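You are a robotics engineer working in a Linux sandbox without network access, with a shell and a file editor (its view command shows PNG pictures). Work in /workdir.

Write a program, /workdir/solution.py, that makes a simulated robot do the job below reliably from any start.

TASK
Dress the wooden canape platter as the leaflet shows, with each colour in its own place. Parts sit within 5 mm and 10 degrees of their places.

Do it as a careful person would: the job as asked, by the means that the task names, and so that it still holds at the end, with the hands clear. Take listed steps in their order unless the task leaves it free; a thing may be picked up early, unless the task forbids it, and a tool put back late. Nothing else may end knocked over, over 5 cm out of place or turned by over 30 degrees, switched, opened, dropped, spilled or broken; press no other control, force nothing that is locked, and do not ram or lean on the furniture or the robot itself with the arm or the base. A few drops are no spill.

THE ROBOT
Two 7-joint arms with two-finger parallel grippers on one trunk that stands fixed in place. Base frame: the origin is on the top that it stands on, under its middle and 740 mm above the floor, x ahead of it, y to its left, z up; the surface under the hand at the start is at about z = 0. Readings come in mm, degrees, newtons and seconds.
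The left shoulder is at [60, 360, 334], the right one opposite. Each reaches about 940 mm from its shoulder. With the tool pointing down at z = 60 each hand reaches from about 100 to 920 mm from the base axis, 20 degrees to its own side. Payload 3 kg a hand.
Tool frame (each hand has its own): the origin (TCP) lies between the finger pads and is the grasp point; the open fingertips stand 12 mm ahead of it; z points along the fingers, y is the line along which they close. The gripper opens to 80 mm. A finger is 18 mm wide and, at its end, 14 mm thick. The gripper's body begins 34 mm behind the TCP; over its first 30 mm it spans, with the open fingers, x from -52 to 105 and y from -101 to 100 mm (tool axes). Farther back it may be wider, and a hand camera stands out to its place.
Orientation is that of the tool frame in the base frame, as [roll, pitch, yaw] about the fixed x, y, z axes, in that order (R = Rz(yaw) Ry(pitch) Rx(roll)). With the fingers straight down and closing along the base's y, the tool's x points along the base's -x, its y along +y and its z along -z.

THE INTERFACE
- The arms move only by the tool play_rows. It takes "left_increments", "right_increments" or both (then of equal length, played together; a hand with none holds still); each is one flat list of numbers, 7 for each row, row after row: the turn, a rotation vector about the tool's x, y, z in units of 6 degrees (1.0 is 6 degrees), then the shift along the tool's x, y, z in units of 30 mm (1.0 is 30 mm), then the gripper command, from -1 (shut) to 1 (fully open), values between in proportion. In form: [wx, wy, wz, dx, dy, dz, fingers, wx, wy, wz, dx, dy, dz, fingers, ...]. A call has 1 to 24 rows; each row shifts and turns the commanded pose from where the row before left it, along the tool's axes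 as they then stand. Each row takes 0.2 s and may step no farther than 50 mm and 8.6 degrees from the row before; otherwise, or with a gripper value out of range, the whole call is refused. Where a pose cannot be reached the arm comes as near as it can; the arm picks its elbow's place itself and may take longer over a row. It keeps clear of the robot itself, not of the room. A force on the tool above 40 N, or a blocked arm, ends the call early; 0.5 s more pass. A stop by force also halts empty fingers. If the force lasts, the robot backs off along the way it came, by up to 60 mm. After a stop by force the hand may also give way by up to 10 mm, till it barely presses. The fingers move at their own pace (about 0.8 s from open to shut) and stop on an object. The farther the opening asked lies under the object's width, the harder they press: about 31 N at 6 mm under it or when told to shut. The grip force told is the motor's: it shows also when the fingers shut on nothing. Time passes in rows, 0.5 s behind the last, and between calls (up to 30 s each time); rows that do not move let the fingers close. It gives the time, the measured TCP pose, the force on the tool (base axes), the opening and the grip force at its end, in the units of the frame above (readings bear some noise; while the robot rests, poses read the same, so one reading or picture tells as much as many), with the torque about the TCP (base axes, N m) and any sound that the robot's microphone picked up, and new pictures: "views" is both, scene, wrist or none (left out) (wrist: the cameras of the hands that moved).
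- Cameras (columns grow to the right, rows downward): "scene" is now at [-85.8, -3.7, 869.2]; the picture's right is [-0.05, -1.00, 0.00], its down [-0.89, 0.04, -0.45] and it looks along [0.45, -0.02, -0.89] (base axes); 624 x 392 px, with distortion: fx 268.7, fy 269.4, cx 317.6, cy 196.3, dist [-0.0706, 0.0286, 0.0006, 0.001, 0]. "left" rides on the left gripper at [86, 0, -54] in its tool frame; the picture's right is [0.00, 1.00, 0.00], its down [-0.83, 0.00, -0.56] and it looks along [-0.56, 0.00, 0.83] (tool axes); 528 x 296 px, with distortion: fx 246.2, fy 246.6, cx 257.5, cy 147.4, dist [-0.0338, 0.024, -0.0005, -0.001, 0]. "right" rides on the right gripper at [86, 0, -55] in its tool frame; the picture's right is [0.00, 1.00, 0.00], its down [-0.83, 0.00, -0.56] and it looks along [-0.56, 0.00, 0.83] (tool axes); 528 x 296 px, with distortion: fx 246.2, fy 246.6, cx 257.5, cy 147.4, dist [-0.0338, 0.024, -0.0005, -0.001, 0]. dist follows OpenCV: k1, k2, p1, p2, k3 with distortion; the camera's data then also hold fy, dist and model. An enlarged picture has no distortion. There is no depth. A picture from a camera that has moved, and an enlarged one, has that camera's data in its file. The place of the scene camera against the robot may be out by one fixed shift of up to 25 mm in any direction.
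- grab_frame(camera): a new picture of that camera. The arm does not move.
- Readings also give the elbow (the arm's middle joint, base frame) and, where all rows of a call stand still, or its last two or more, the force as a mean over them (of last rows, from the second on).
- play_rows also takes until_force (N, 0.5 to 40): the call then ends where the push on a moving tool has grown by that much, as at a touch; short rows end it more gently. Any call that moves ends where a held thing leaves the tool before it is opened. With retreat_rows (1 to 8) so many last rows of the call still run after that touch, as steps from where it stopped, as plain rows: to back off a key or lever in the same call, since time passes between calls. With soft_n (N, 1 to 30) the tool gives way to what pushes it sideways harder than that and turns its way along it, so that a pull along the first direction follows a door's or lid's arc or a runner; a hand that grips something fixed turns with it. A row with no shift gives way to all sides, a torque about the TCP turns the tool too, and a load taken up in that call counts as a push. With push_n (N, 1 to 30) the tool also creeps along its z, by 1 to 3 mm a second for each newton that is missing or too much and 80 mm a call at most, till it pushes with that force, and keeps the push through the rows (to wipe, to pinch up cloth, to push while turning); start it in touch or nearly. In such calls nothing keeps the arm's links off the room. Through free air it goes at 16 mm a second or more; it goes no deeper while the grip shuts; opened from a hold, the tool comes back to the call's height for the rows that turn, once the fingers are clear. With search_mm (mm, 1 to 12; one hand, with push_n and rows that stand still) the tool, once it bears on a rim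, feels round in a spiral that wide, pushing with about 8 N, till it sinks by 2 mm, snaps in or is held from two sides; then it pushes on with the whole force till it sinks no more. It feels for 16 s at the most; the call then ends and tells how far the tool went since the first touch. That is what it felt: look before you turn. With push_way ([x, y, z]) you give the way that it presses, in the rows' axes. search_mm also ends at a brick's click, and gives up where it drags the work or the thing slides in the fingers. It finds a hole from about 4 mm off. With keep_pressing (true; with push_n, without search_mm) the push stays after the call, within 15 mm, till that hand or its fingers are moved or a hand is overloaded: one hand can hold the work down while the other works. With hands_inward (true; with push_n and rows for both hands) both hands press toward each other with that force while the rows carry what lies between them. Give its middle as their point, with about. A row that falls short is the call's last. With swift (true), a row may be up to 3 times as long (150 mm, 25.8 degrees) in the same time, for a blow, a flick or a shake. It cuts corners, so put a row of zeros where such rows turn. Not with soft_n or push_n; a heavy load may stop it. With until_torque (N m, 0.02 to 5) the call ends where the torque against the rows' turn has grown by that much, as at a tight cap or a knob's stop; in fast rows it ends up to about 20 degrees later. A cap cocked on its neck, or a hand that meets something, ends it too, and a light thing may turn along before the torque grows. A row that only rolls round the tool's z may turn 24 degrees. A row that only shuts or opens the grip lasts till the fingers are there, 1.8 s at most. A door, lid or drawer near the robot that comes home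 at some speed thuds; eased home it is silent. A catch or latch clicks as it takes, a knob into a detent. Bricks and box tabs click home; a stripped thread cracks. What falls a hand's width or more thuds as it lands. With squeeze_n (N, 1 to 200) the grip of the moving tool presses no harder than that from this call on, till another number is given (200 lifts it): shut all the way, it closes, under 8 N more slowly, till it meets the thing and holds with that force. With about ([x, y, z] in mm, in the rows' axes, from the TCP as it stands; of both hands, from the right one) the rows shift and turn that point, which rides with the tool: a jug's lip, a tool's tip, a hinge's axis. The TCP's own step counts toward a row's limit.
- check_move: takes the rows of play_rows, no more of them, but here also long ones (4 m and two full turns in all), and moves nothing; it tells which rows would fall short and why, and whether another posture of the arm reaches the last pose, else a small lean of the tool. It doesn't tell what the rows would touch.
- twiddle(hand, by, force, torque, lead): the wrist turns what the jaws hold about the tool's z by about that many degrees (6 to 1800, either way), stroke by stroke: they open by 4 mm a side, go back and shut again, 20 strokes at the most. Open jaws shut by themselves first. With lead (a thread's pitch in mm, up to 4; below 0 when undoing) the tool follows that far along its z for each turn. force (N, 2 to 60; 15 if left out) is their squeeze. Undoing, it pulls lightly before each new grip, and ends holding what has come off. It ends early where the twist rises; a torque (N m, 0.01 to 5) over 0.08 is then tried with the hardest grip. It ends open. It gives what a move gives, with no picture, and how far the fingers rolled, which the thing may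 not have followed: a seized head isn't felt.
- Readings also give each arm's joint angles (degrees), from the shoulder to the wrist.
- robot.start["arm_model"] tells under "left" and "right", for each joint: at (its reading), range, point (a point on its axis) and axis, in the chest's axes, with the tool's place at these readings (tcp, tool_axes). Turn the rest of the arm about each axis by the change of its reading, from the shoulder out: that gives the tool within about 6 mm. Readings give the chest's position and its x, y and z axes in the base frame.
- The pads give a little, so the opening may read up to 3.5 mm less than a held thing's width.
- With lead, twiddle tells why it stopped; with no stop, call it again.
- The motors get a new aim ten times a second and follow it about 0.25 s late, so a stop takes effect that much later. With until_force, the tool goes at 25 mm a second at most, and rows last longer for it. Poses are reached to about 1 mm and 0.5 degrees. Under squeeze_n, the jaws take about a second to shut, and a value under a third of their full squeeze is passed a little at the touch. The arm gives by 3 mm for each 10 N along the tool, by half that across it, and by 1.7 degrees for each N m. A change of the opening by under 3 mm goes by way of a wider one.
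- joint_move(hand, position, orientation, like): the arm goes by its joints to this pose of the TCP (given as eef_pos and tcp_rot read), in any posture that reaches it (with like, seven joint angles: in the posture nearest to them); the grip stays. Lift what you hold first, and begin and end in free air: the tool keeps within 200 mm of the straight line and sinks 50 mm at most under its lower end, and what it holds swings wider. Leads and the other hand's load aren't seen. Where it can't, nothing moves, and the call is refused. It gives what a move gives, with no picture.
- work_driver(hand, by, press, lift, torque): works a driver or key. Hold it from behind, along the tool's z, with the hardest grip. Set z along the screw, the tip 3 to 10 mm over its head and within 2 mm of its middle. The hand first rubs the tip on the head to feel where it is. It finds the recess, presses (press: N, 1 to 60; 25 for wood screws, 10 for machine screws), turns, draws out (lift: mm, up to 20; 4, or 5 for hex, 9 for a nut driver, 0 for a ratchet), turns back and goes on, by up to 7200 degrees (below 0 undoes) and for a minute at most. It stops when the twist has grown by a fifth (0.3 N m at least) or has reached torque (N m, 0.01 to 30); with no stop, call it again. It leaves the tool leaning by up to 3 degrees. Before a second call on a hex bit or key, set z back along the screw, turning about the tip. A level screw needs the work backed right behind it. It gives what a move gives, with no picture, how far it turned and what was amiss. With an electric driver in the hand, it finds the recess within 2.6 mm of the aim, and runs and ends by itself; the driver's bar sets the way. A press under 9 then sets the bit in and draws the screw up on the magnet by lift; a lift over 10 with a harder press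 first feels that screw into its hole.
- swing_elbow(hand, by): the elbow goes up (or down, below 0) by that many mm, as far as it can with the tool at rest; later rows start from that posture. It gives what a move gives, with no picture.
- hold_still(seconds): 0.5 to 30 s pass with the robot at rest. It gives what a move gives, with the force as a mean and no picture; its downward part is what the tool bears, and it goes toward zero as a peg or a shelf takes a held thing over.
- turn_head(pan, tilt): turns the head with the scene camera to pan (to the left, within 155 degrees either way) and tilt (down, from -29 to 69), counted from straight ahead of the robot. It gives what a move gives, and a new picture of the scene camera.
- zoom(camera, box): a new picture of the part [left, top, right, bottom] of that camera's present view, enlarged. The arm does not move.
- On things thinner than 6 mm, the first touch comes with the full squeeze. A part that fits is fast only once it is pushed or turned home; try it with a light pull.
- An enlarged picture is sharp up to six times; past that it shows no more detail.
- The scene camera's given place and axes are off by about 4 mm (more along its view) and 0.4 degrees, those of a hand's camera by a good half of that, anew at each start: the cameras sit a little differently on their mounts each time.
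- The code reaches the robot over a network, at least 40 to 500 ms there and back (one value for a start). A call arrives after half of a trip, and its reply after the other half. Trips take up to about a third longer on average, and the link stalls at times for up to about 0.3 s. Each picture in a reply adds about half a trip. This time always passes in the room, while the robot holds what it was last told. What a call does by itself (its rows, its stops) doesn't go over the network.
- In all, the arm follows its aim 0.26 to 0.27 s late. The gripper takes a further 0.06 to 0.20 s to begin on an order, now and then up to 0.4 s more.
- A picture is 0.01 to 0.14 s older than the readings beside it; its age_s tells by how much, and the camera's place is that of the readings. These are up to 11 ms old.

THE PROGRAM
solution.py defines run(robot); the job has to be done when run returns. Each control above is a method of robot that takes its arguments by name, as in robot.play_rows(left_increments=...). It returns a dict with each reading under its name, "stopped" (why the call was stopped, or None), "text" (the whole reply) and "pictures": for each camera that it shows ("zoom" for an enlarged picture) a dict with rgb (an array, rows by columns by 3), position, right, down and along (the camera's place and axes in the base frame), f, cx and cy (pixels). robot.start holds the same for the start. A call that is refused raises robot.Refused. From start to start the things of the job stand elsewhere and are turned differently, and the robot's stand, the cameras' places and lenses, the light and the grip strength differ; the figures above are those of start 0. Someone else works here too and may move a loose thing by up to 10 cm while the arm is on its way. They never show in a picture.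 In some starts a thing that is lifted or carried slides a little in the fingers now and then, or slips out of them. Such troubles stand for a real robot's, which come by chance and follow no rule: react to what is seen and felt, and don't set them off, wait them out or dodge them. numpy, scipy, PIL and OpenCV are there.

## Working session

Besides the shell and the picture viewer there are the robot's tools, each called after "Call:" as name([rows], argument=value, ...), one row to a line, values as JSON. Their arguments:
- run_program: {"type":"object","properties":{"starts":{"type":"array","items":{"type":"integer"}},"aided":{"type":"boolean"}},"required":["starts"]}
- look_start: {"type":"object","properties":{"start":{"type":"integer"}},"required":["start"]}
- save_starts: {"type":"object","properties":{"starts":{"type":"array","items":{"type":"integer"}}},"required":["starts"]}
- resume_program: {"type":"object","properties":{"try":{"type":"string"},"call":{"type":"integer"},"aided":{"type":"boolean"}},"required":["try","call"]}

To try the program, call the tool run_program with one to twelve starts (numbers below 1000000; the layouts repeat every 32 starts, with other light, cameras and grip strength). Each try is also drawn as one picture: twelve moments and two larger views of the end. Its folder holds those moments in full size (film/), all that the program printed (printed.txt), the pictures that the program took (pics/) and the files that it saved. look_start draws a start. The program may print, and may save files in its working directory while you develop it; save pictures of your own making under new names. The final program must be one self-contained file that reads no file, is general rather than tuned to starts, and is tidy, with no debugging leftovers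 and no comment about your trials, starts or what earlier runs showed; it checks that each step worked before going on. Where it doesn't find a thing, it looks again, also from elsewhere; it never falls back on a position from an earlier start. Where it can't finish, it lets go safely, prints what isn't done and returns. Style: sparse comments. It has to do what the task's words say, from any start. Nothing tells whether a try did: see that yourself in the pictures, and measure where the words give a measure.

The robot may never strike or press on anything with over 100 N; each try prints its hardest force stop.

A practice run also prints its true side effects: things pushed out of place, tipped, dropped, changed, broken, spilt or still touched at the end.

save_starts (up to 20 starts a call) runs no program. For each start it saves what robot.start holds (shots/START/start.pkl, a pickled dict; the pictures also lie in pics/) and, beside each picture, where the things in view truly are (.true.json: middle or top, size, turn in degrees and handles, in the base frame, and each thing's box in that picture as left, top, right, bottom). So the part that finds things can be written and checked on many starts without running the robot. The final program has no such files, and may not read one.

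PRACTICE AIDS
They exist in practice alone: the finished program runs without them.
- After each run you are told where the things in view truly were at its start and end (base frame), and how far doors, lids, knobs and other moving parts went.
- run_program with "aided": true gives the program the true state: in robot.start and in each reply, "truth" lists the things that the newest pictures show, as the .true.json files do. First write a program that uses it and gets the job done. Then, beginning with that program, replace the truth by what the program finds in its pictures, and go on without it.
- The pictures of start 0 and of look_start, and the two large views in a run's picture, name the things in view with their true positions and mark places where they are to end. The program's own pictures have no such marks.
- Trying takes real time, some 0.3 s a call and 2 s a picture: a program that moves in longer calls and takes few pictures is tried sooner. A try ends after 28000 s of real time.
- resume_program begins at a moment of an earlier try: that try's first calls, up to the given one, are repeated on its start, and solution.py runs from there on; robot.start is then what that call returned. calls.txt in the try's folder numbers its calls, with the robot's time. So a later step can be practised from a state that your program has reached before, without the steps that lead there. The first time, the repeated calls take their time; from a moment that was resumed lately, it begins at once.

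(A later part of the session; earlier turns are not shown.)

```bash
cd /workdir; cat build.sh; wc -l src/*.py; cat src/a_head.py src/b_things.py src/c_arm.py
```

```text
#!/bin/sh
cd /workdir; if [ "$1" = dev ]; then cat src/[a-z]_*.py > solution.py; else cat src/[a-y]_*.py > solution.py; fi; python -m py_compile solution.py && wc -l solution.py
   60 src/a_head.py
   95 src/b_things.py
   92 src/c_arm.py
  155 src/d_view.py
  135 src/e_find.py
   97 src/f_parts.py
   66 src/g_world.py
  131 src/h_plan.py
   85 src/i_hand.py
   81 src/j_job.py
   53 src/z_dev.py
 1050 total
"""Dress the canape platter as its leaflet shows. Units: mm, degrees, newtons; base frame."""
from dataclasses import dataclass, field, replace

import cv2
import numpy as np
from scipy import ndimage
from scipy.sparse.csgraph import dijkstra
from scipy.spatial.transform import Rotation

UP = np.array([0.0, 0.0, 1.0])
DOWN = np.diag([-1.0, 1.0, -1.0])
FAR = 1e4


def turn(axis, degrees):
    return Rotation.from_euler(axis, degrees, degrees=True).as_matrix()


def length(v):
    return np.sqrt((v * v).sum(-1))


def unit(v):
    return v / np.maximum(length(v), 1e-9)[..., None]


def heading(degrees):
    return np.array([np.cos(np.radians(degrees)), np.sin(np.radians(degrees)), 0.0])


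def angle(a, b):
    return np.degrees(np.arccos(np.clip(a @ b, -1, 1)))


def swing(a, b):
    """The shortest turn that takes the direction a to b."""
    return Rotation.from_rotvec(unit(np.cross(a, b)) * angle(a, b), degrees=True).as_matrix()


def ring(count):
    angles = np.arange(count) * 2 * np.pi / count
    return np.stack([np.cos(angles), np.sin(angles), 0 * angles], 1)


def lattice(*axes):
    return np.stack(np.meshgrid(*axes, indexing="ij"), -1).reshape(-1, len(axes)).astype(float)


def balls(xs, ys, zs, radius):
    centres = lattice(xs, ys, zs)
    return np.c_[centres, np.full(len(centres), radius)]


def ramp(value, low, high):
    return np.clip((value - low) / (high - low), 0, 1)


def outside(excess):
    """Signed distance to a box, from the excess over each of its pairs of faces."""
    return length(np.maximum(excess, 0)) + np.minimum(excess.max(-1), 0)


# ---------------------------------------------------------------- the things

SHAPE = {"tart": "tart", "beetroot": "cup", "cucumber": "cup", "mozzarella": "ball", "tomato": "ball",
         "salmon": "cone", "avocado": "cone"}

# Rows of (height, radius) from foot to top.
PROFILE = {
    "tart": np.array([(0, 19.5), (16, 24.2)]),
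    "cup": np.array([(0, 14.5), (22, 14.5)]),
    "ball": np.array([(10.5 - 11.5 * np.cos(a), 11.5 * np.sin(a)) for a in np.linspace(0.42, 3.0, 8)]),
    "cone": np.array([(0, 3.0), (71, 15.8), (80, 13), (90, 3)]),
}

# The platter's own frame: x along it, y toward its ridge.
COLUMNS = (-108, -36, 36, 108)
RECESS, HOLE, DECK, RIDGE = -30, 44, 20, 48


def on_platter(platter, local):
    return np.asarray(local, float) @ turn("z", platter[2]).T + [platter[0], platter[1], 0]


@dataclass(eq=False)
class Part:
    kind: str
    foot: np.ndarray
    axis: np.ndarray = field(default_factory=UP.copy)
    score: float = 0.0
    fails: int = 0

    @property
    def shape(self):
        return SHAPE[self.kind]

    @property
    def profile(self):
        return PROFILE[self.shape]

    @property
    def middle(self):
        return self.foot + self.axis * self.profile[-1, 0] / 2

    def moved(self, R, shift):
        return replace(self, foot=R @ self.foot + shift, axis=R @ self.axis)

    def distance(self, points):
        heights, radii = self.profile.T
        along = (points - self.foot) @ self.axis
        across = length(points - self.foot - along[..., None] * self.axis)
        ends = np.maximum(heights[0] - along, along - heights[-1])
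        return outside(np.stack([across - np.interp(along, heights, radii), ends], -1))

    def balls(self):
        if self.shape == "tart":
            local = np.c_[17 * ring(8) + [0, 0, 8], np.full(8, 8)]
        elif self.shape == "cone":
            local = np.array([(0, 0, h, 3 + 0.18 * h) for h in (3, 12, 23, 37, 54, 73)])
        else:
            local = np.array([(0, 0, 11, self.profile[:, 1].max())])
        return np.c_[local[:, :3] @ swing(UP, self.axis).T + self.foot, local[:, 3]]


class Block:
    """The space between pairs of faces; the columns of axes are their normals."""

    def __init__(self, low, high, origin=(0, 0, 0), axes=np.eye(3)):
        self.low, self.high, self.origin, self.axes = np.array(low), np.array(high), np.array(origin), axes

    def distance(self, points):
        local = (points - self.origin) @ self.axes
        return outside(np.maximum(self.low - local, local - self.high))


class Column:
    def __init__(self, x, y, radius, top):
        self.at, self.radius, self.top = np.array([x, y]), radius, top

    def distance(self, points):
        return outside(np.stack([length(points[..., :2] - self.at) - self.radius, points[..., 2] - self.top], -1))


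LEAFLET_HALF, LEAFLET_SLOPE = 211, np.array([np.sin(np.radians(25)), 0, np.cos(np.radians(25))])


def leaflet_block(leaflet):
    """A leaflet with its supports; leaflet is (x, y, yaw) of the middle of its foot."""
    faces = np.stack([np.cross([0, 1, 0], LEAFLET_SLOPE), [0, 1, 0], UP], 1)
    return Block([0, -LEAFLET_HALF, -FAR], [FAR, LEAFLET_HALF, 270], [*leaflet[:2], 0], turn("z", leaflet[2]) @ faces)


def platter_blocks(platter):
    place = [*platter[:2], 0], turn("z", platter[2])
    return [Block([-150, -70, -FAR], [150, 70, DECK], *place), Block([-140, 26, -FAR], [140, 62, RIDGE], *place)]

# ---------------------------------------------------------------- the arm's shape and reach

# The gripper without its fingers, as balls (x, y, z, radius) in the tool frame.
PALM = np.vstack([
    balls([-10, 10], np.linspace(-91, 91, 13), [-45], 11),
    balls([0], np.linspace(-80, 80, 7), [-62, -95], 27),
    balls([-20, 20], [-40, 0, 40], [-60], 13),
    balls([-43], [-10, 10], [-53, -75], 11),
    balls([91], [-5, 5], [-58], 14), balls([83], [0], [-65], 17), balls([55], [0], [-78], 12),
    balls([0], [-75, 75], [-128], 27),
    balls([0], [0], [-130, -165], 46),
])


def fingers(opening):
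    one = np.vstack([balls([-5.5, 0, 5.5], [3.5, 11], [8.5, 2, -4], 3.6),
                     balls([-5.5, 5.5], [16], [-13], 5), balls([-6, 6], [21.5], [-21, -29], 5.5),
                     balls([-6, 6], [12], [-29], 5.5)])
    one[:, 1] += opening / 2
    return np.vstack([one, one * [1, -1, 1, 1]])


class Arm:
    """Kinematics of one arm for many postures at once; joint angles in degrees."""

    def __init__(self, start, name):
        model, chest = start["arm_model"][name], np.array(start["chest position"])
        self.name, self.at = name, np.array(model["at"])
        self.low, self.high = np.array(model["range"]).T
        self.points, self.axes = np.array(model["point"]) + chest, unit(np.array(model["axis"]))
        self.tcp, self.tool = np.array(model["tcp"]) + chest, np.array(model["tool_axes"]).T
        self.cross = np.array([np.cross(np.eye(3), a) for a in self.axes])
        shoulder, _, upper, elbow, wrist, _, flange = self.points
        a, self.side = self.axes, np.sign(shoulder[1])
        fore, plate = a[4] * np.sign((wrist - elbow) @ a[4]), -self.side * a[5]
        links = [(1, shoulder + s * a[1], 62) for s in (-68, 0, 68)]
        links += [(2, shoulder + s * (upper - shoulder), 64) for s in (0.3, 0.55, 0.8)]
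        links += [(3, elbow + s * a[3], 60) for s in (-55, 0, 55)]
        links += [(4, wrist - s * fore, 60) for s in (350, 300, 240, 180)]
        links += [(4, wrist - s * fore + t * plate, 50) for s, t in ((120, 65), (60, 80), (0, 80))]
        links += [(5, wrist, 56), (5, flange - 100 * self.tool[:, 2], 50), (5, flange - 145 * self.tool[:, 2], 48)]
        self.link = np.array([k for k, _, _ in links])
        self.centres = np.array([c for _, c, _ in links])
        self.radii = np.array([r for _, _, r in links], float)

    def chain(self, q):
        """Rotation and shift of every link, from where it lay at the model's reading."""
        angle = np.radians(np.atleast_2d(q) - self.at)[:, :, None, None]
        own = np.eye(3) + np.sin(angle) * self.cross + (1 - np.cos(angle)) * (self.cross @ self.cross)
        R, t = np.empty_like(own), np.empty(own.shape[:3])
        last_R, last_t = np.eye(3), np.zeros(3)
        for k, point in enumerate(self.points):
            R[:, k] = last_R @ own[:, k]
            t[:, k] = last_t + last_R @ point - R[:, k] @ point
            last_R, last_t = R[:, k], t[:, k]
        return R, t

    def pose(self, q):
        R, t = self.chain(q)
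        return R[:, 6] @ self.tcp + t[:, 6], R[:, 6] @ self.tool

    def body(self, q):
        R, t = self.chain(q)
        return np.einsum("nkij,kj->nki", R[:, self.link], self.centres) + t[:, self.link]

    def own_room(self, body, hand, radii):
        """How far the hand's balls and the wrist stay from the links above them."""
        def gap(centres, sizes, count):
            apart = length(centres[:, :, None] - body[:, None, :count]) - sizes[:, None] - self.radii[:count]
            return apart.min((1, 2))
        return np.minimum(gap(hand, radii, 13), gap(body[:, 13:], self.radii[13:], 6))

    def solve(self, p, R, q, rounds=30, ease=0.0):
        """Postures near q for the tool poses (p, R), and which of them reach theirs."""
        q = np.array(q, float)
        for i in range(rounds + 1):
            links, shifts = self.chain(q)
            tcp = links[:, 6] @ self.tcp + shifts[:, 6]
            miss = Rotation.from_matrix(R @ (links[:, 6] @ self.tool).transpose(0, 2, 1)).as_rotvec()
            error = np.c_[(p - tcp) / 300, miss]
            if i == rounds:
                return q, np.abs(error).max(1) < 0.003
            axes = np.einsum("nkij,kj->nki", links, self.axes)
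            points = np.einsum("nkij,kj->nki", links, self.points) + shifts
            J = np.concatenate([np.cross(axes, tcp[:, None] - points) / 300, axes], 2).transpose(0, 2, 1)
            push = np.exp((self.low - q) / 15) - np.exp((q - self.high) / 15)
            push = push * (ease if i < rounds - 5 else 0.0)
            wanted = (error - np.einsum("nij,nj->ni", J, push))[:, :, None]
            step = push + np.einsum("nij,ni->nj", J, np.linalg.solve(J @ J.transpose(0, 2, 1) + 1e-3 * np.eye(6), wanted)[:, :, 0])
            step *= np.minimum(1, 0.5 / np.maximum(np.abs(step).max(1, keepdims=True), 1e-9))
            q = np.clip(q + np.degrees(step), self.low, self.high)
```

```bash
cd /workdir; cat src/d_view.py src/e_find.py src/f_parts.py
```

```text
# ---------------------------------------------------------------- pictures

def tints(rgb):
    """Red less green, green less blue, and brightness; shade changes the first two little."""
    r, g, b = np.moveaxis(rgb.astype(np.float32), -1, 0)
    return np.stack([r - g, g - b, (r + g + b) / 3], -1)


def table_tint(rgb, guess=None):
    colours = cv2.blur(tints(rgb), (3, 3)).reshape(-1, 3)
    a, b, light = colours.T
    usable = (light > 65) & (light < 190)
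    if guess is None:
        warm = usable & (a > 5) & (b > 0.8 * a) & (a + b > np.percentile((a + b)[usable], 55))
        guess = np.median(colours[warm], 0)
    near = usable & (np.hypot(a - guess[0], b - guess[1]) < 8)
    return np.median(colours[near], 0) if near.mean() > 0.05 else guess


# Colours as they differ from the table's: hue, its tolerance, and the least and greatest strength.
COLOUR = {"tart": (60, 28, 16, FAR), "avocado": (124, 16, 28, FAR), "cucumber": (160, 22, 20, FAR),
          "salmon": (-4, 17, 27, 66), "tomato": (-10, 16, 62, FAR), "beetroot": (-56, 34, 38, FAR),
          "mozzarella": (218, 24, 10, 28), "table": (0, FAR, 0, 10)}


def likeness(kind, colour):
    """How well each colour fits a kind of thing, from 0 to 1."""
    hue, tolerance, least, most = COLOUR[kind]
    a, b, light = np.moveaxis(colour, -1, 0)
    strength, off = np.hypot(a, b), np.abs((np.degrees(np.arctan2(b, a)) - hue + 180) % 360 - 180)
    like = ramp(off, tolerance + 4, tolerance - 4) * ramp(strength, 1.12 * most, 0.88 * most)
    like *= ramp(strength, 0.8 * least - 1, 1.2 * least)
    return like * ramp(light, 35, 55) if kind in ("table", "mozzarella", "salmon") else like


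def read(image, pixels):
    """Values between pixel centres; zero outside the picture."""
    flat = pixels.reshape(-1, 2).astype(np.float32)
    rows = np.resize(flat, (len(flat) // 1024 + 1, 1024, 2))
    values = cv2.remap(image, rows, None, cv2.INTER_LINEAR).reshape(-1, *image.shape[2:])
    return values[:len(flat)].reshape(*pixels.shape[:-1], *image.shape[2:])


class View:
    """A hand camera's picture. tool and mount are (position, axes): of the tool, and of the camera on it."""

    def __init__(self, picture, tool, opening, mount, tint):
        self.focal = np.array([picture["f"], picture.get("fy", picture["f"])])
        self.middle = np.array([picture["cx"], picture["cy"]])
        self.lens = picture.get("dist", np.zeros(5))
        self.tool, self.opening = tool, opening
        self.position, self.axes = tool[0] + tool[1] @ mount[0], tool[1] @ mount[1]
        self.tint = table_tint(picture["rgb"], tint)
        self.colour = cv2.GaussianBlur(tints(picture["rgb"]), (0, 0), 0.6)
        light = self.colour[..., 2:]
        self.colour[..., :2] -= self.tint[:2] * (1 - np.exp(-light / 25))
        self.colour[..., :2] *= 120 / (np.minimum(light, 110) + 30)
        self.open = np.ones(self.colour.shape[:2], np.float32)
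        for finger in np.split(fingers(opening), 2):
            pad = finger[:, 2] > -6
            for piece in (finger[pad], finger[~pad | (np.abs(finger[:, 1]) > opening / 2 + 8)]):
                self.hide(np.c_[piece[:, :3] @ tool[1].T + tool[0], piece[:, 3]])

    def project(self, points):
        local = (points - self.position) @ self.axes
        depth = np.maximum(local[..., 2], 1e-3)
        x, y = np.clip(local[..., 0] / depth, -20, 20), np.clip(local[..., 1] / depth, -20, 20)
        k1, k2, p1, p2, k3 = self.lens
        r = np.minimum(x * x + y * y, 1.7)
        grow = 1 + r * (k1 + r * (k2 + r * k3))
        bent = [x * grow + 2 * p1 * x * y + p2 * (r + 2 * x * x), y * grow + p1 * (r + 2 * y * y) + 2 * p2 * x * y]
        return np.stack(bent, -1) * self.focal + self.middle

    def hide(self, solid):
        """Mark what lies behind the hull of these balls as out of sight."""
        solid = solid[(solid[:, :3] - self.position) @ self.axes[:, 2] > 1.2 * solid[:, 3] + 20]
        if len(solid):
            ray = unit(solid[:, :3] - self.position)
            across = unit(np.cross(ray, self.axes[:, 0]))
            rims = ring(10)[:, :2] @ np.stack([across, np.cross(ray, across)], 1) * (solid[:, 3, None, None] + 1.5)
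            pixels = self.project(solid[:, None, :3] + rims).reshape(-1, 2)
            cv2.fillConvexPoly(self.open, cv2.convexHull(pixels.round().astype(np.int32)), 0)

    def at(self, image, points):
        return read(image, self.project(points))

    def sees(self, points):
        return self.at(self.open, points) > 0.99

    def like(self, kind):
        light = self.colour[..., 2] / np.float32(self.tint[2])
        if kind == "dark":
            return ramp(light, 0.72, 0.55) * (1 - 0.5 * self.like("table"))
        if kind == "paper":
            return ramp(light, 0.9, 1.1) * (1 - self.like("table"))
        return likeness(kind, self.colour)


def find_edges(view, points, tangents, inward, span, kind):
    """Search across a model's outline for the picture's edge: its pixel, normal and strength.

    inward holds points on the side of the edge that has the colour of kind, or is the darker one.
    """
    pixels = view.project(points)
    normals = unit(view.project(points + 0.5 * tangents) - pixels)[:, ::-1] * [1, -1]
    normals *= np.sign(((pixels - view.project(inward)) * normals).sum(1))[:, None]
    steps = np.arange(-span - 2, span + 2.01, 0.5)
    lines = pixels[:, None] + steps[:, None] * normals[:, None]
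    colour = read(view.colour, lines)
    slope = ndimage.gaussian_filter1d(colour, 1.2, axis=1, order=1) * 2
    if kind == "dark":
        strength = 60 * slope[..., 2] / (colour[..., 2] + 20)
    else:
        like, pale = likeness(kind, colour), kind == "mozzarella"
        inner, outer = np.roll(like, 3, 1), np.roll(like, -4, 1)
        strength = length(slope * [1, 1, 0.8 if pale else 0.15]) * inner * (1 - (0.3 if pale else 0.9) * outer)
    strength *= read(view.open, lines) > 0.99
    peak = (strength * (1 - 0.4 * (steps / (span + 2)) ** 2))[:, 4:-4].argmax(1) + 4
    before, best, after = (strength[np.arange(len(peak)), peak + k] for k in (-1, 0, 1))
    shift = np.clip(0.5 * (before - after) / np.minimum(before + after - 2 * best, -1e-6), -1, 1)
    return pixels + (steps[peak] + 0.5 * shift)[:, None] * normals, normals, best


def fit_outline(views, outline, start, slack, spans):
    """Fit a model to edges. Gives its numbers and, for each view, the share of its outline that was met.

    outline(numbers, view) lists pieces (points, tangents, inward points, kind), with zero tangents
    where the outline is not to be seen. slack is how far each number is expected to stray from start;
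    spans are the widths of the search, in pixels.
    """
    start, slack = np.array(start, float), np.array(slack, float)
    x, each = np.zeros(len(start)), np.eye(len(start))

    def pieces(x):
        return [(k, *piece) for k, view in enumerate(views) for piece in outline(start + x * slack, view)]

    def misses(model):
        return ((np.concatenate([views[k].project(points) for k, points, *_ in model]) - pixels) * normals).sum(1)

    for span in spans:
        model = pieces(x)
        found = [(*find_edges(views[k], points, tangents, inward, span, kind), tangents.any(1),
                  views[k].sees(points), np.full(len(points), k)) for k, points, tangents, inward, kind in model]
        pixels, normals, strength, facing, seen, owner = (np.concatenate(column) for column in zip(*found))
        good = facing & seen & (strength > 2.5)
        miss = misses(model)
        slopes = np.stack([misses(pieces(x + 0.01 * way)) - miss for way in each], 1) / 0.01
        for soft in np.geomspace(span, 0.3 + 0.12 * span, 6):
            weighted = slopes.T * good / (1 + (miss / soft) ** 2)
            step = -np.linalg.solve(weighted @ slopes + each, weighted @ miss + x)
            x, miss = x + step, miss + slopes @ step
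    met, in_sight, whole = (np.bincount(owner, mask) for mask in (good & (np.abs(miss) < 0.65 * span), facing & seen, facing))
    return start + x * slack, met / np.maximum(in_sight, 0.3 * whole + 1)


# ---------------------------------------------------------------- finding the room and the platter

def pad_outline(shift, view):
    """The seams between the black pads and the white fingers, as seen by a camera that is out by shift."""
    seams = [np.linspace((8.75, s * (view.opening / 2 + 9.4), -3.5), (8.75, s * (view.opening / 2 + 9.4), 7.5), 10)
             for s in (-1, 1)]
    seams += [np.linspace((-6, s * (view.opening / 2 + 7.7), -6), (6, s * (view.opening / 2 + 7.7), -6), 10)
              for s in (-1, 1)]
    points, tangents = np.vstack(seams), np.repeat([(0, 0, 1), (1, 0, 0)], 20, 0)
    p, R = view.tool
    return [((points - shift) @ R.T + p, tangents @ R.T, (points * [1, 0.98, 1] - shift) @ R.T + p, "dark")]


def camera_mount(picture, tool, opening):
    """The camera's place on the tool: as stated, then corrected by where it sees the fingers."""
    axes = np.stack([picture[k] for k in ("right", "down", "along")], 1)
    position, axes = (picture["position"] - tool[0]) @ tool[1], tool[1].T @ axes
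    view = View(picture, tool, opening, (position, axes), None)
    view.open[:] = 1
    shift, (share,) = fit_outline([view], pad_outline, np.zeros(3), [5, 5, 5], [14, 8, 3, 2])
    return position + shift * (share > 0.7), axes


class Grid:
    """Cells of the table top."""

    def __init__(self, low, high, step):
        self.low, self.step = np.array(low[:2], float), step
        xs, ys = (np.arange(low[k], high[k], step) for k in (0, 1))
        self.points = lattice(xs, ys, [0]).reshape(len(xs), len(ys), 3)

    def look_up(self, values, points):
        return read(values, ((points[..., :2] - self.low) / self.step)[..., ::-1])

    def mean(self, values, offsets):
        """For each cell, the mean of the values at these offsets from it."""
        cells = (offsets[:, :2] / self.step).round().astype(int)
        reach = np.abs(cells).max()
        kernel = np.zeros((2 * reach + 1,) * 2, np.float32)
        np.add.at(kernel, tuple(cells.T + reach), 1 / len(cells))
        return cv2.filter2D(values, -1, kernel, borderType=cv2.BORDER_CONSTANT)


def find_walls(views):
    """x of the wall behind the table and y of the wall to its right."""
    grid = Grid((100, -1500), (1100, 1000), 4)
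    wood = np.max([v.at(v.like("table") * v.open, grid.points) for v in views], 0) > 0.5
    labels = ndimage.label(ndimage.binary_opening(wood, iterations=2))[0]
    wood = (np.bincount(labels.ravel())[labels] > 1500) & (labels > 0)
    return grid.points[wood.sum(1) > 20][-1, 0, 0], grid.points[:, wood.sum(0) > 30][0, 0, 1]


def leaflet_outline(leaflet, view):
    across = np.linspace(-195, 195, 16)[:, None] * [0, 1, 0]
    rising = np.linspace(10, 130, 8)[:, None] * LEAFLET_SLOPE
    points = np.vstack([across, rising + [0, LEAFLET_HALF, 0], rising - [0, LEAFLET_HALF, 0]])
    outward = np.repeat([(-1, 0, 0), (0, 1, 0), (0, -1, 0)], [16, 8, 8], 0)
    tangents = np.repeat([(0, 1, 0), LEAFLET_SLOPE], 16, 0)
    R, origin = turn("z", leaflet[2]), [leaflet[0], leaflet[1], 0]
    points, outward = points @ R.T + origin, outward @ R.T
    faces_away = ((view.position - points) * outward).sum(1) < 0
    faces_away[:16] = True
    return [(points, tangents @ R.T * faces_away[:, None], points + outward, "dark")]


def find_leaflets(views, back, right):
    """The two leaflets that stand before the back wall, from right to left."""
    places = lattice(back - np.arange(160, 270, 6), right + np.arange(300, 1700, 6), [0])
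    layers = [(v, v.like("table") * v.open, v.like("paper") * v.open) for v in views]
    yaws, scores = np.arange(-9, 10, 3), []
    for yaw in yaws:
        (points, _, out, _), = leaflet_outline((0, 0, yaw), views[0])
        inner, outer = (places[:, None] + points + k * (out - points) for k in (-5, 7))
        scores.append(np.max([v.at(paper, inner) * v.at(wood, outer) for v, wood, paper in layers], 0).mean(1))
    scores, leaflets = np.array(scores), []
    for _ in range(2):
        j, k = np.unravel_index(scores.argmax(), scores.shape)
        leaflets.append(fit_outline(views, leaflet_outline, [*places[k, :2], yaws[j]], [10, 10, 3], [4, 2, 2])[0])
        scores[:, np.abs(places[:, 1] - places[k, 1]) < 2.2 * LEAFLET_HALF] = 0
    return sorted(leaflets, key=lambda leaflet: leaflet[1])


def platter_outline(platter, view):
    """The ridge's holes and those upper edges that stand out against the table."""
    R = turn("z", platter[2])
    eye = (view.position - [platter[0], platter[1], 0]) @ R
    points = [[x, HOLE, RIDGE] + 8.3 * ring(10) for x in COLUMNS]
    outward, shown = [ring(10)] * 4, [np.ones(10)] * 4
    ridge_hides_back = (eye[1] - 62) * (RIDGE - DECK) < -8 * (eye[2] - RIDGE)
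    edges = [((-135, -70, DECK), (135, -70, DECK), 16, (0, -1, 0), True),
             ((-135, 70, DECK), (135, 70, DECK), 12, (0, 1, 0), not ridge_hides_back),
             ((-125, 62, RIDGE), (125, 62, RIDGE), 12, (0, 1, 0), ridge_hides_back)]
    edges += [((150 * s, -55, DECK), (150 * s, 10, DECK), 8, (s, 0, 0), True) for s in (-1, 1)]
    for first, last, count, normal, free in edges:
        points.append(np.linspace(first, last, count))
        outward.append(np.tile(normal, (count, 1)))
        shown.append(np.full(count, free and (eye - first) @ normal < 10))
    points, outward = on_platter(platter, np.vstack(points)), np.vstack(outward) @ R.T
    return [(points, np.cross(UP, outward) * np.concatenate(shown)[:, None], points - outward, "dark")]


def contrast(views, outline, yaw, places):
    """For each place, how well an outline that is dark inside shows there."""
    total = 0
    for view in views:
        (points, tangents, inward, _), = outline((*places.mean(0)[:2], yaw), view)
        points, inward = points[tangents.any(1)] - places.mean(0), (inward - points)[tangents.any(1)]
        light = np.where(view.open > 0, view.colour[..., 2] + 10, np.float32(-FAR))
        inner, outer = (view.at(light, places[:, None] + points + k * inward) for k in (5, -5))
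        total = total + (ramp(outer / np.maximum(inner, 1), 1.05, 1.5) * (inner > 5)).sum(1)
    return total


def find_platter(views, low, high):
    """The platter's (x, y, yaw) within these bounds, and how well it fits."""
    grid = Grid(np.subtract(low, 180), np.add(high, 180), 4)
    dark, seen = np.sum([[v.at(layer, grid.points + 25 * UP) for layer in (v.like("dark") * v.open, v.open)] for v in views], 0)
    cells = lattice(np.arange(-168, 169, 4), np.arange(-88, 89, 4), [0])
    depth = Block([-150, -70, -FAR], [150, 70, FAR]).distance(cells)
    allowed = ((grid.points[..., :2] >= low) & (grid.points[..., :2] <= high)).all(-1)
    blobs = []
    for yaw in range(0, 180, 4):
        inside, around = (grid.mean(dark / np.maximum(seen, 1), cells[mask] @ turn("z", yaw).T)
                          for mask in (depth < -2, depth > 6))
        score = (inside - 0.5 * around) * allowed
        blobs.append((score.max(), *grid.points.reshape(-1, 3)[score.argmax(), :2], yaw))
    _, x, y, rough = max(blobs)
    places = lattice(np.arange(-60, 61, 4), np.arange(-28, 29, 4), [0]) @ turn("z", rough).T + [x, y, 0]
    yaws = rough + lattice([-180, 0], np.arange(-10, 11, 2)).sum(1)
    scores = np.array([contrast(views, platter_outline, yaw, places) for yaw in yaws])
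    j, k = np.unravel_index(scores.argmax(), scores.shape)
    platter, shares = fit_outline(views, platter_outline, [*places[k, :2], yaws[j]], [10, 10, 3], [5, 3, 2])
    return platter, shares.max()


# ---------------------------------------------------------------- finding the parts

def part_outline(part, view):
    heights, radii = part.profile.T
    frame = swing(UP, part.axis)
    eye = (view.position - part.foot) @ frame
    slopes = np.diff(radii) / np.diff(heights)
    # A face shows where the cosine of its bearing from the eye exceeds its limit; first and last are the ends.
    limits = np.r_[FAR * np.sign(eye[2] - heights[0]),
                   (radii[:-1] + slopes * (eye[2] - heights[:-1])) / max(length(eye[:2]), 1e-3),
                   FAR * np.sign(heights[-1] - eye[2])]
    toward, points, tangents = unit(eye * [1, 1, 0]), [], []
    for j, (height, radius) in enumerate(part.profile):
        out = ring(int(6 + radius))
        points.append(out * radius + height * UP)
        tangents.append(np.cross(UP, out) * ((out @ toward > limits[j]) != (out @ toward > limits[j + 1]))[:, None])
    for j, (slope, limit) in enumerate(zip(slopes, limits[1:])):
        count = int(1 + (heights[j + 1] - heights[j]) / 5)
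        rise = (heights[j + 1] - heights[j]) * (np.arange(count)[:, None] + 0.5) / count
        cosine = np.clip(limit, -1, 1)
        for side in (-1, 1):
            out = toward * cosine + side * np.sqrt(1 - cosine ** 2) * np.cross(UP, toward)
            points.append(out * (radii[j] + slope * rise) + (heights[j] + rise) * UP)
            tangents.append(np.tile((UP + slope * out) * (abs(limit) < 1), (count, 1)))
    points, tangents = np.vstack(points), np.vstack(tangents) @ frame.T
    wafer = (points[:, 2] < 71.5) & (part.shape == "cone")
    points = points @ frame.T + part.foot
    return [(points[mask], tangents[mask], part.middle, kind)
            for mask, kind in ((wafer, "tart"), (~wafer, part.kind)) if mask.any()]


def fit_part(views, guess, slack, spans):
    """The part's place from its outline; slack is for its middle's x, y, z and its axis's swing in plan and pitch."""
    side = unit(np.cross(UP, guess.axis)) if abs(guess.axis[2]) < 0.9 else np.array([0.0, 1.0, 0.0])
    side = unit(side - (side @ guess.axis) * guess.axis)
    tilts = np.stack([side, np.cross(guess.axis, side)])

    def part(x):
        axis = unit(guess.axis + np.radians(x[3:]) @ tilts)
        return replace(guess, foot=x[:3] - axis * guess.profile[-1, 0] / 2, axis=axis)

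    x, shares = fit_outline(views, lambda x, view: part_outline(part(x), view), [*guess.middle, 0, 0], slack, spans)
    return replace(part(x), score=shares.min())


def disc(inner, outer):
    cells = lattice(np.arange(-outer, outer + 1), np.arange(-outer, outer + 1), [0])
    return cells[(length(cells) >= inner) & (length(cells) <= outer)]


def peaks(grid, score, least, apart):
    top = (score > least) & (score == ndimage.maximum_filter(score, int(2 * apart / grid.step) + 1))
    return grid.points[top][np.argsort(-score[top])][:6]


def cone_guesses(view, kind, filling):
    """Cones, lying or standing, that could have their filling on the ray through this point."""
    def on_ray(z):
        return filling + (view.position - filling) * (z - filling[2]) / (view.position[2] - filling[2])

    wafer, axes = view.like("tart"), np.cos(np.radians(10)) * ring(72) + np.sin(np.radians(10)) * UP
    stem = on_ray(18) - axes[:, None] * np.arange(18, 70, 4)[:, None]
    cover = view.at(cv2.blur(wafer, (3, 3)), stem).mean(1)
    best = ndimage.gaussian_filter1d(cover, 1.5, mode="wrap").argmax()
    lying = [Part(kind, on_ray(18) - 80 * axes[best], axes[best])] if cover[best] > 0.4 else []
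    return lying + [Part(kind, on_ray(top - 10) - 80 * UP) for top in (94, 112)]


def find_parts(view, grid, floor, kinds=SHAPE):
    """The parts that a picture shows on the grid; floor tells the height of what they stand on."""
    found, pixels = [], view.project(grid.points + 14 * UP)
    unknown = 1 - read(view.open, pixels)
    for kind in kinds:
        shape = SHAPE[kind]
        radius = {"tart": 24, "cup": 14, "ball": 11, "cone": 11}[shape]
        like = read(view.like(kind) * view.open, pixels)
        blob = grid.mean(like, disc(0, int(0.85 * radius)))
        around = grid.mean(like + (kind == "mozzarella") * unknown, disc(radius + 5, radius + 11))
        for point in peaks(grid, blob - around, 0.55 if kind == "mozzarella" else 0.25, radius):
            point = point + 14 * UP
            if shape == "cone":
                guesses = cone_guesses(view, kind, point)
            else:
                ground = floor(point)
                point = point + (view.position - point) * (ground - 2) / (view.position[2] - 14)
                guesses = [Part(kind, np.r_[point[:2], ground])]
            span = max(3.0, 1500 / length(point - view.position))
            fits = [fit_part([view], guess, [8, 8, 2] + ([8, 4] if guess.axis[2] < 0.9 else [0.5, 0.5]), [span, 2, 2])
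                    for guess in guesses]
            found.append(max(fits, key=lambda part: part.score))
    kept = []
    for part in sorted(found, key=lambda part: -part.score):
        if part.score > 0.45 and all(other.distance(part.middle) > 5 for other in kept):
            kept.append(part)
    return kept
```

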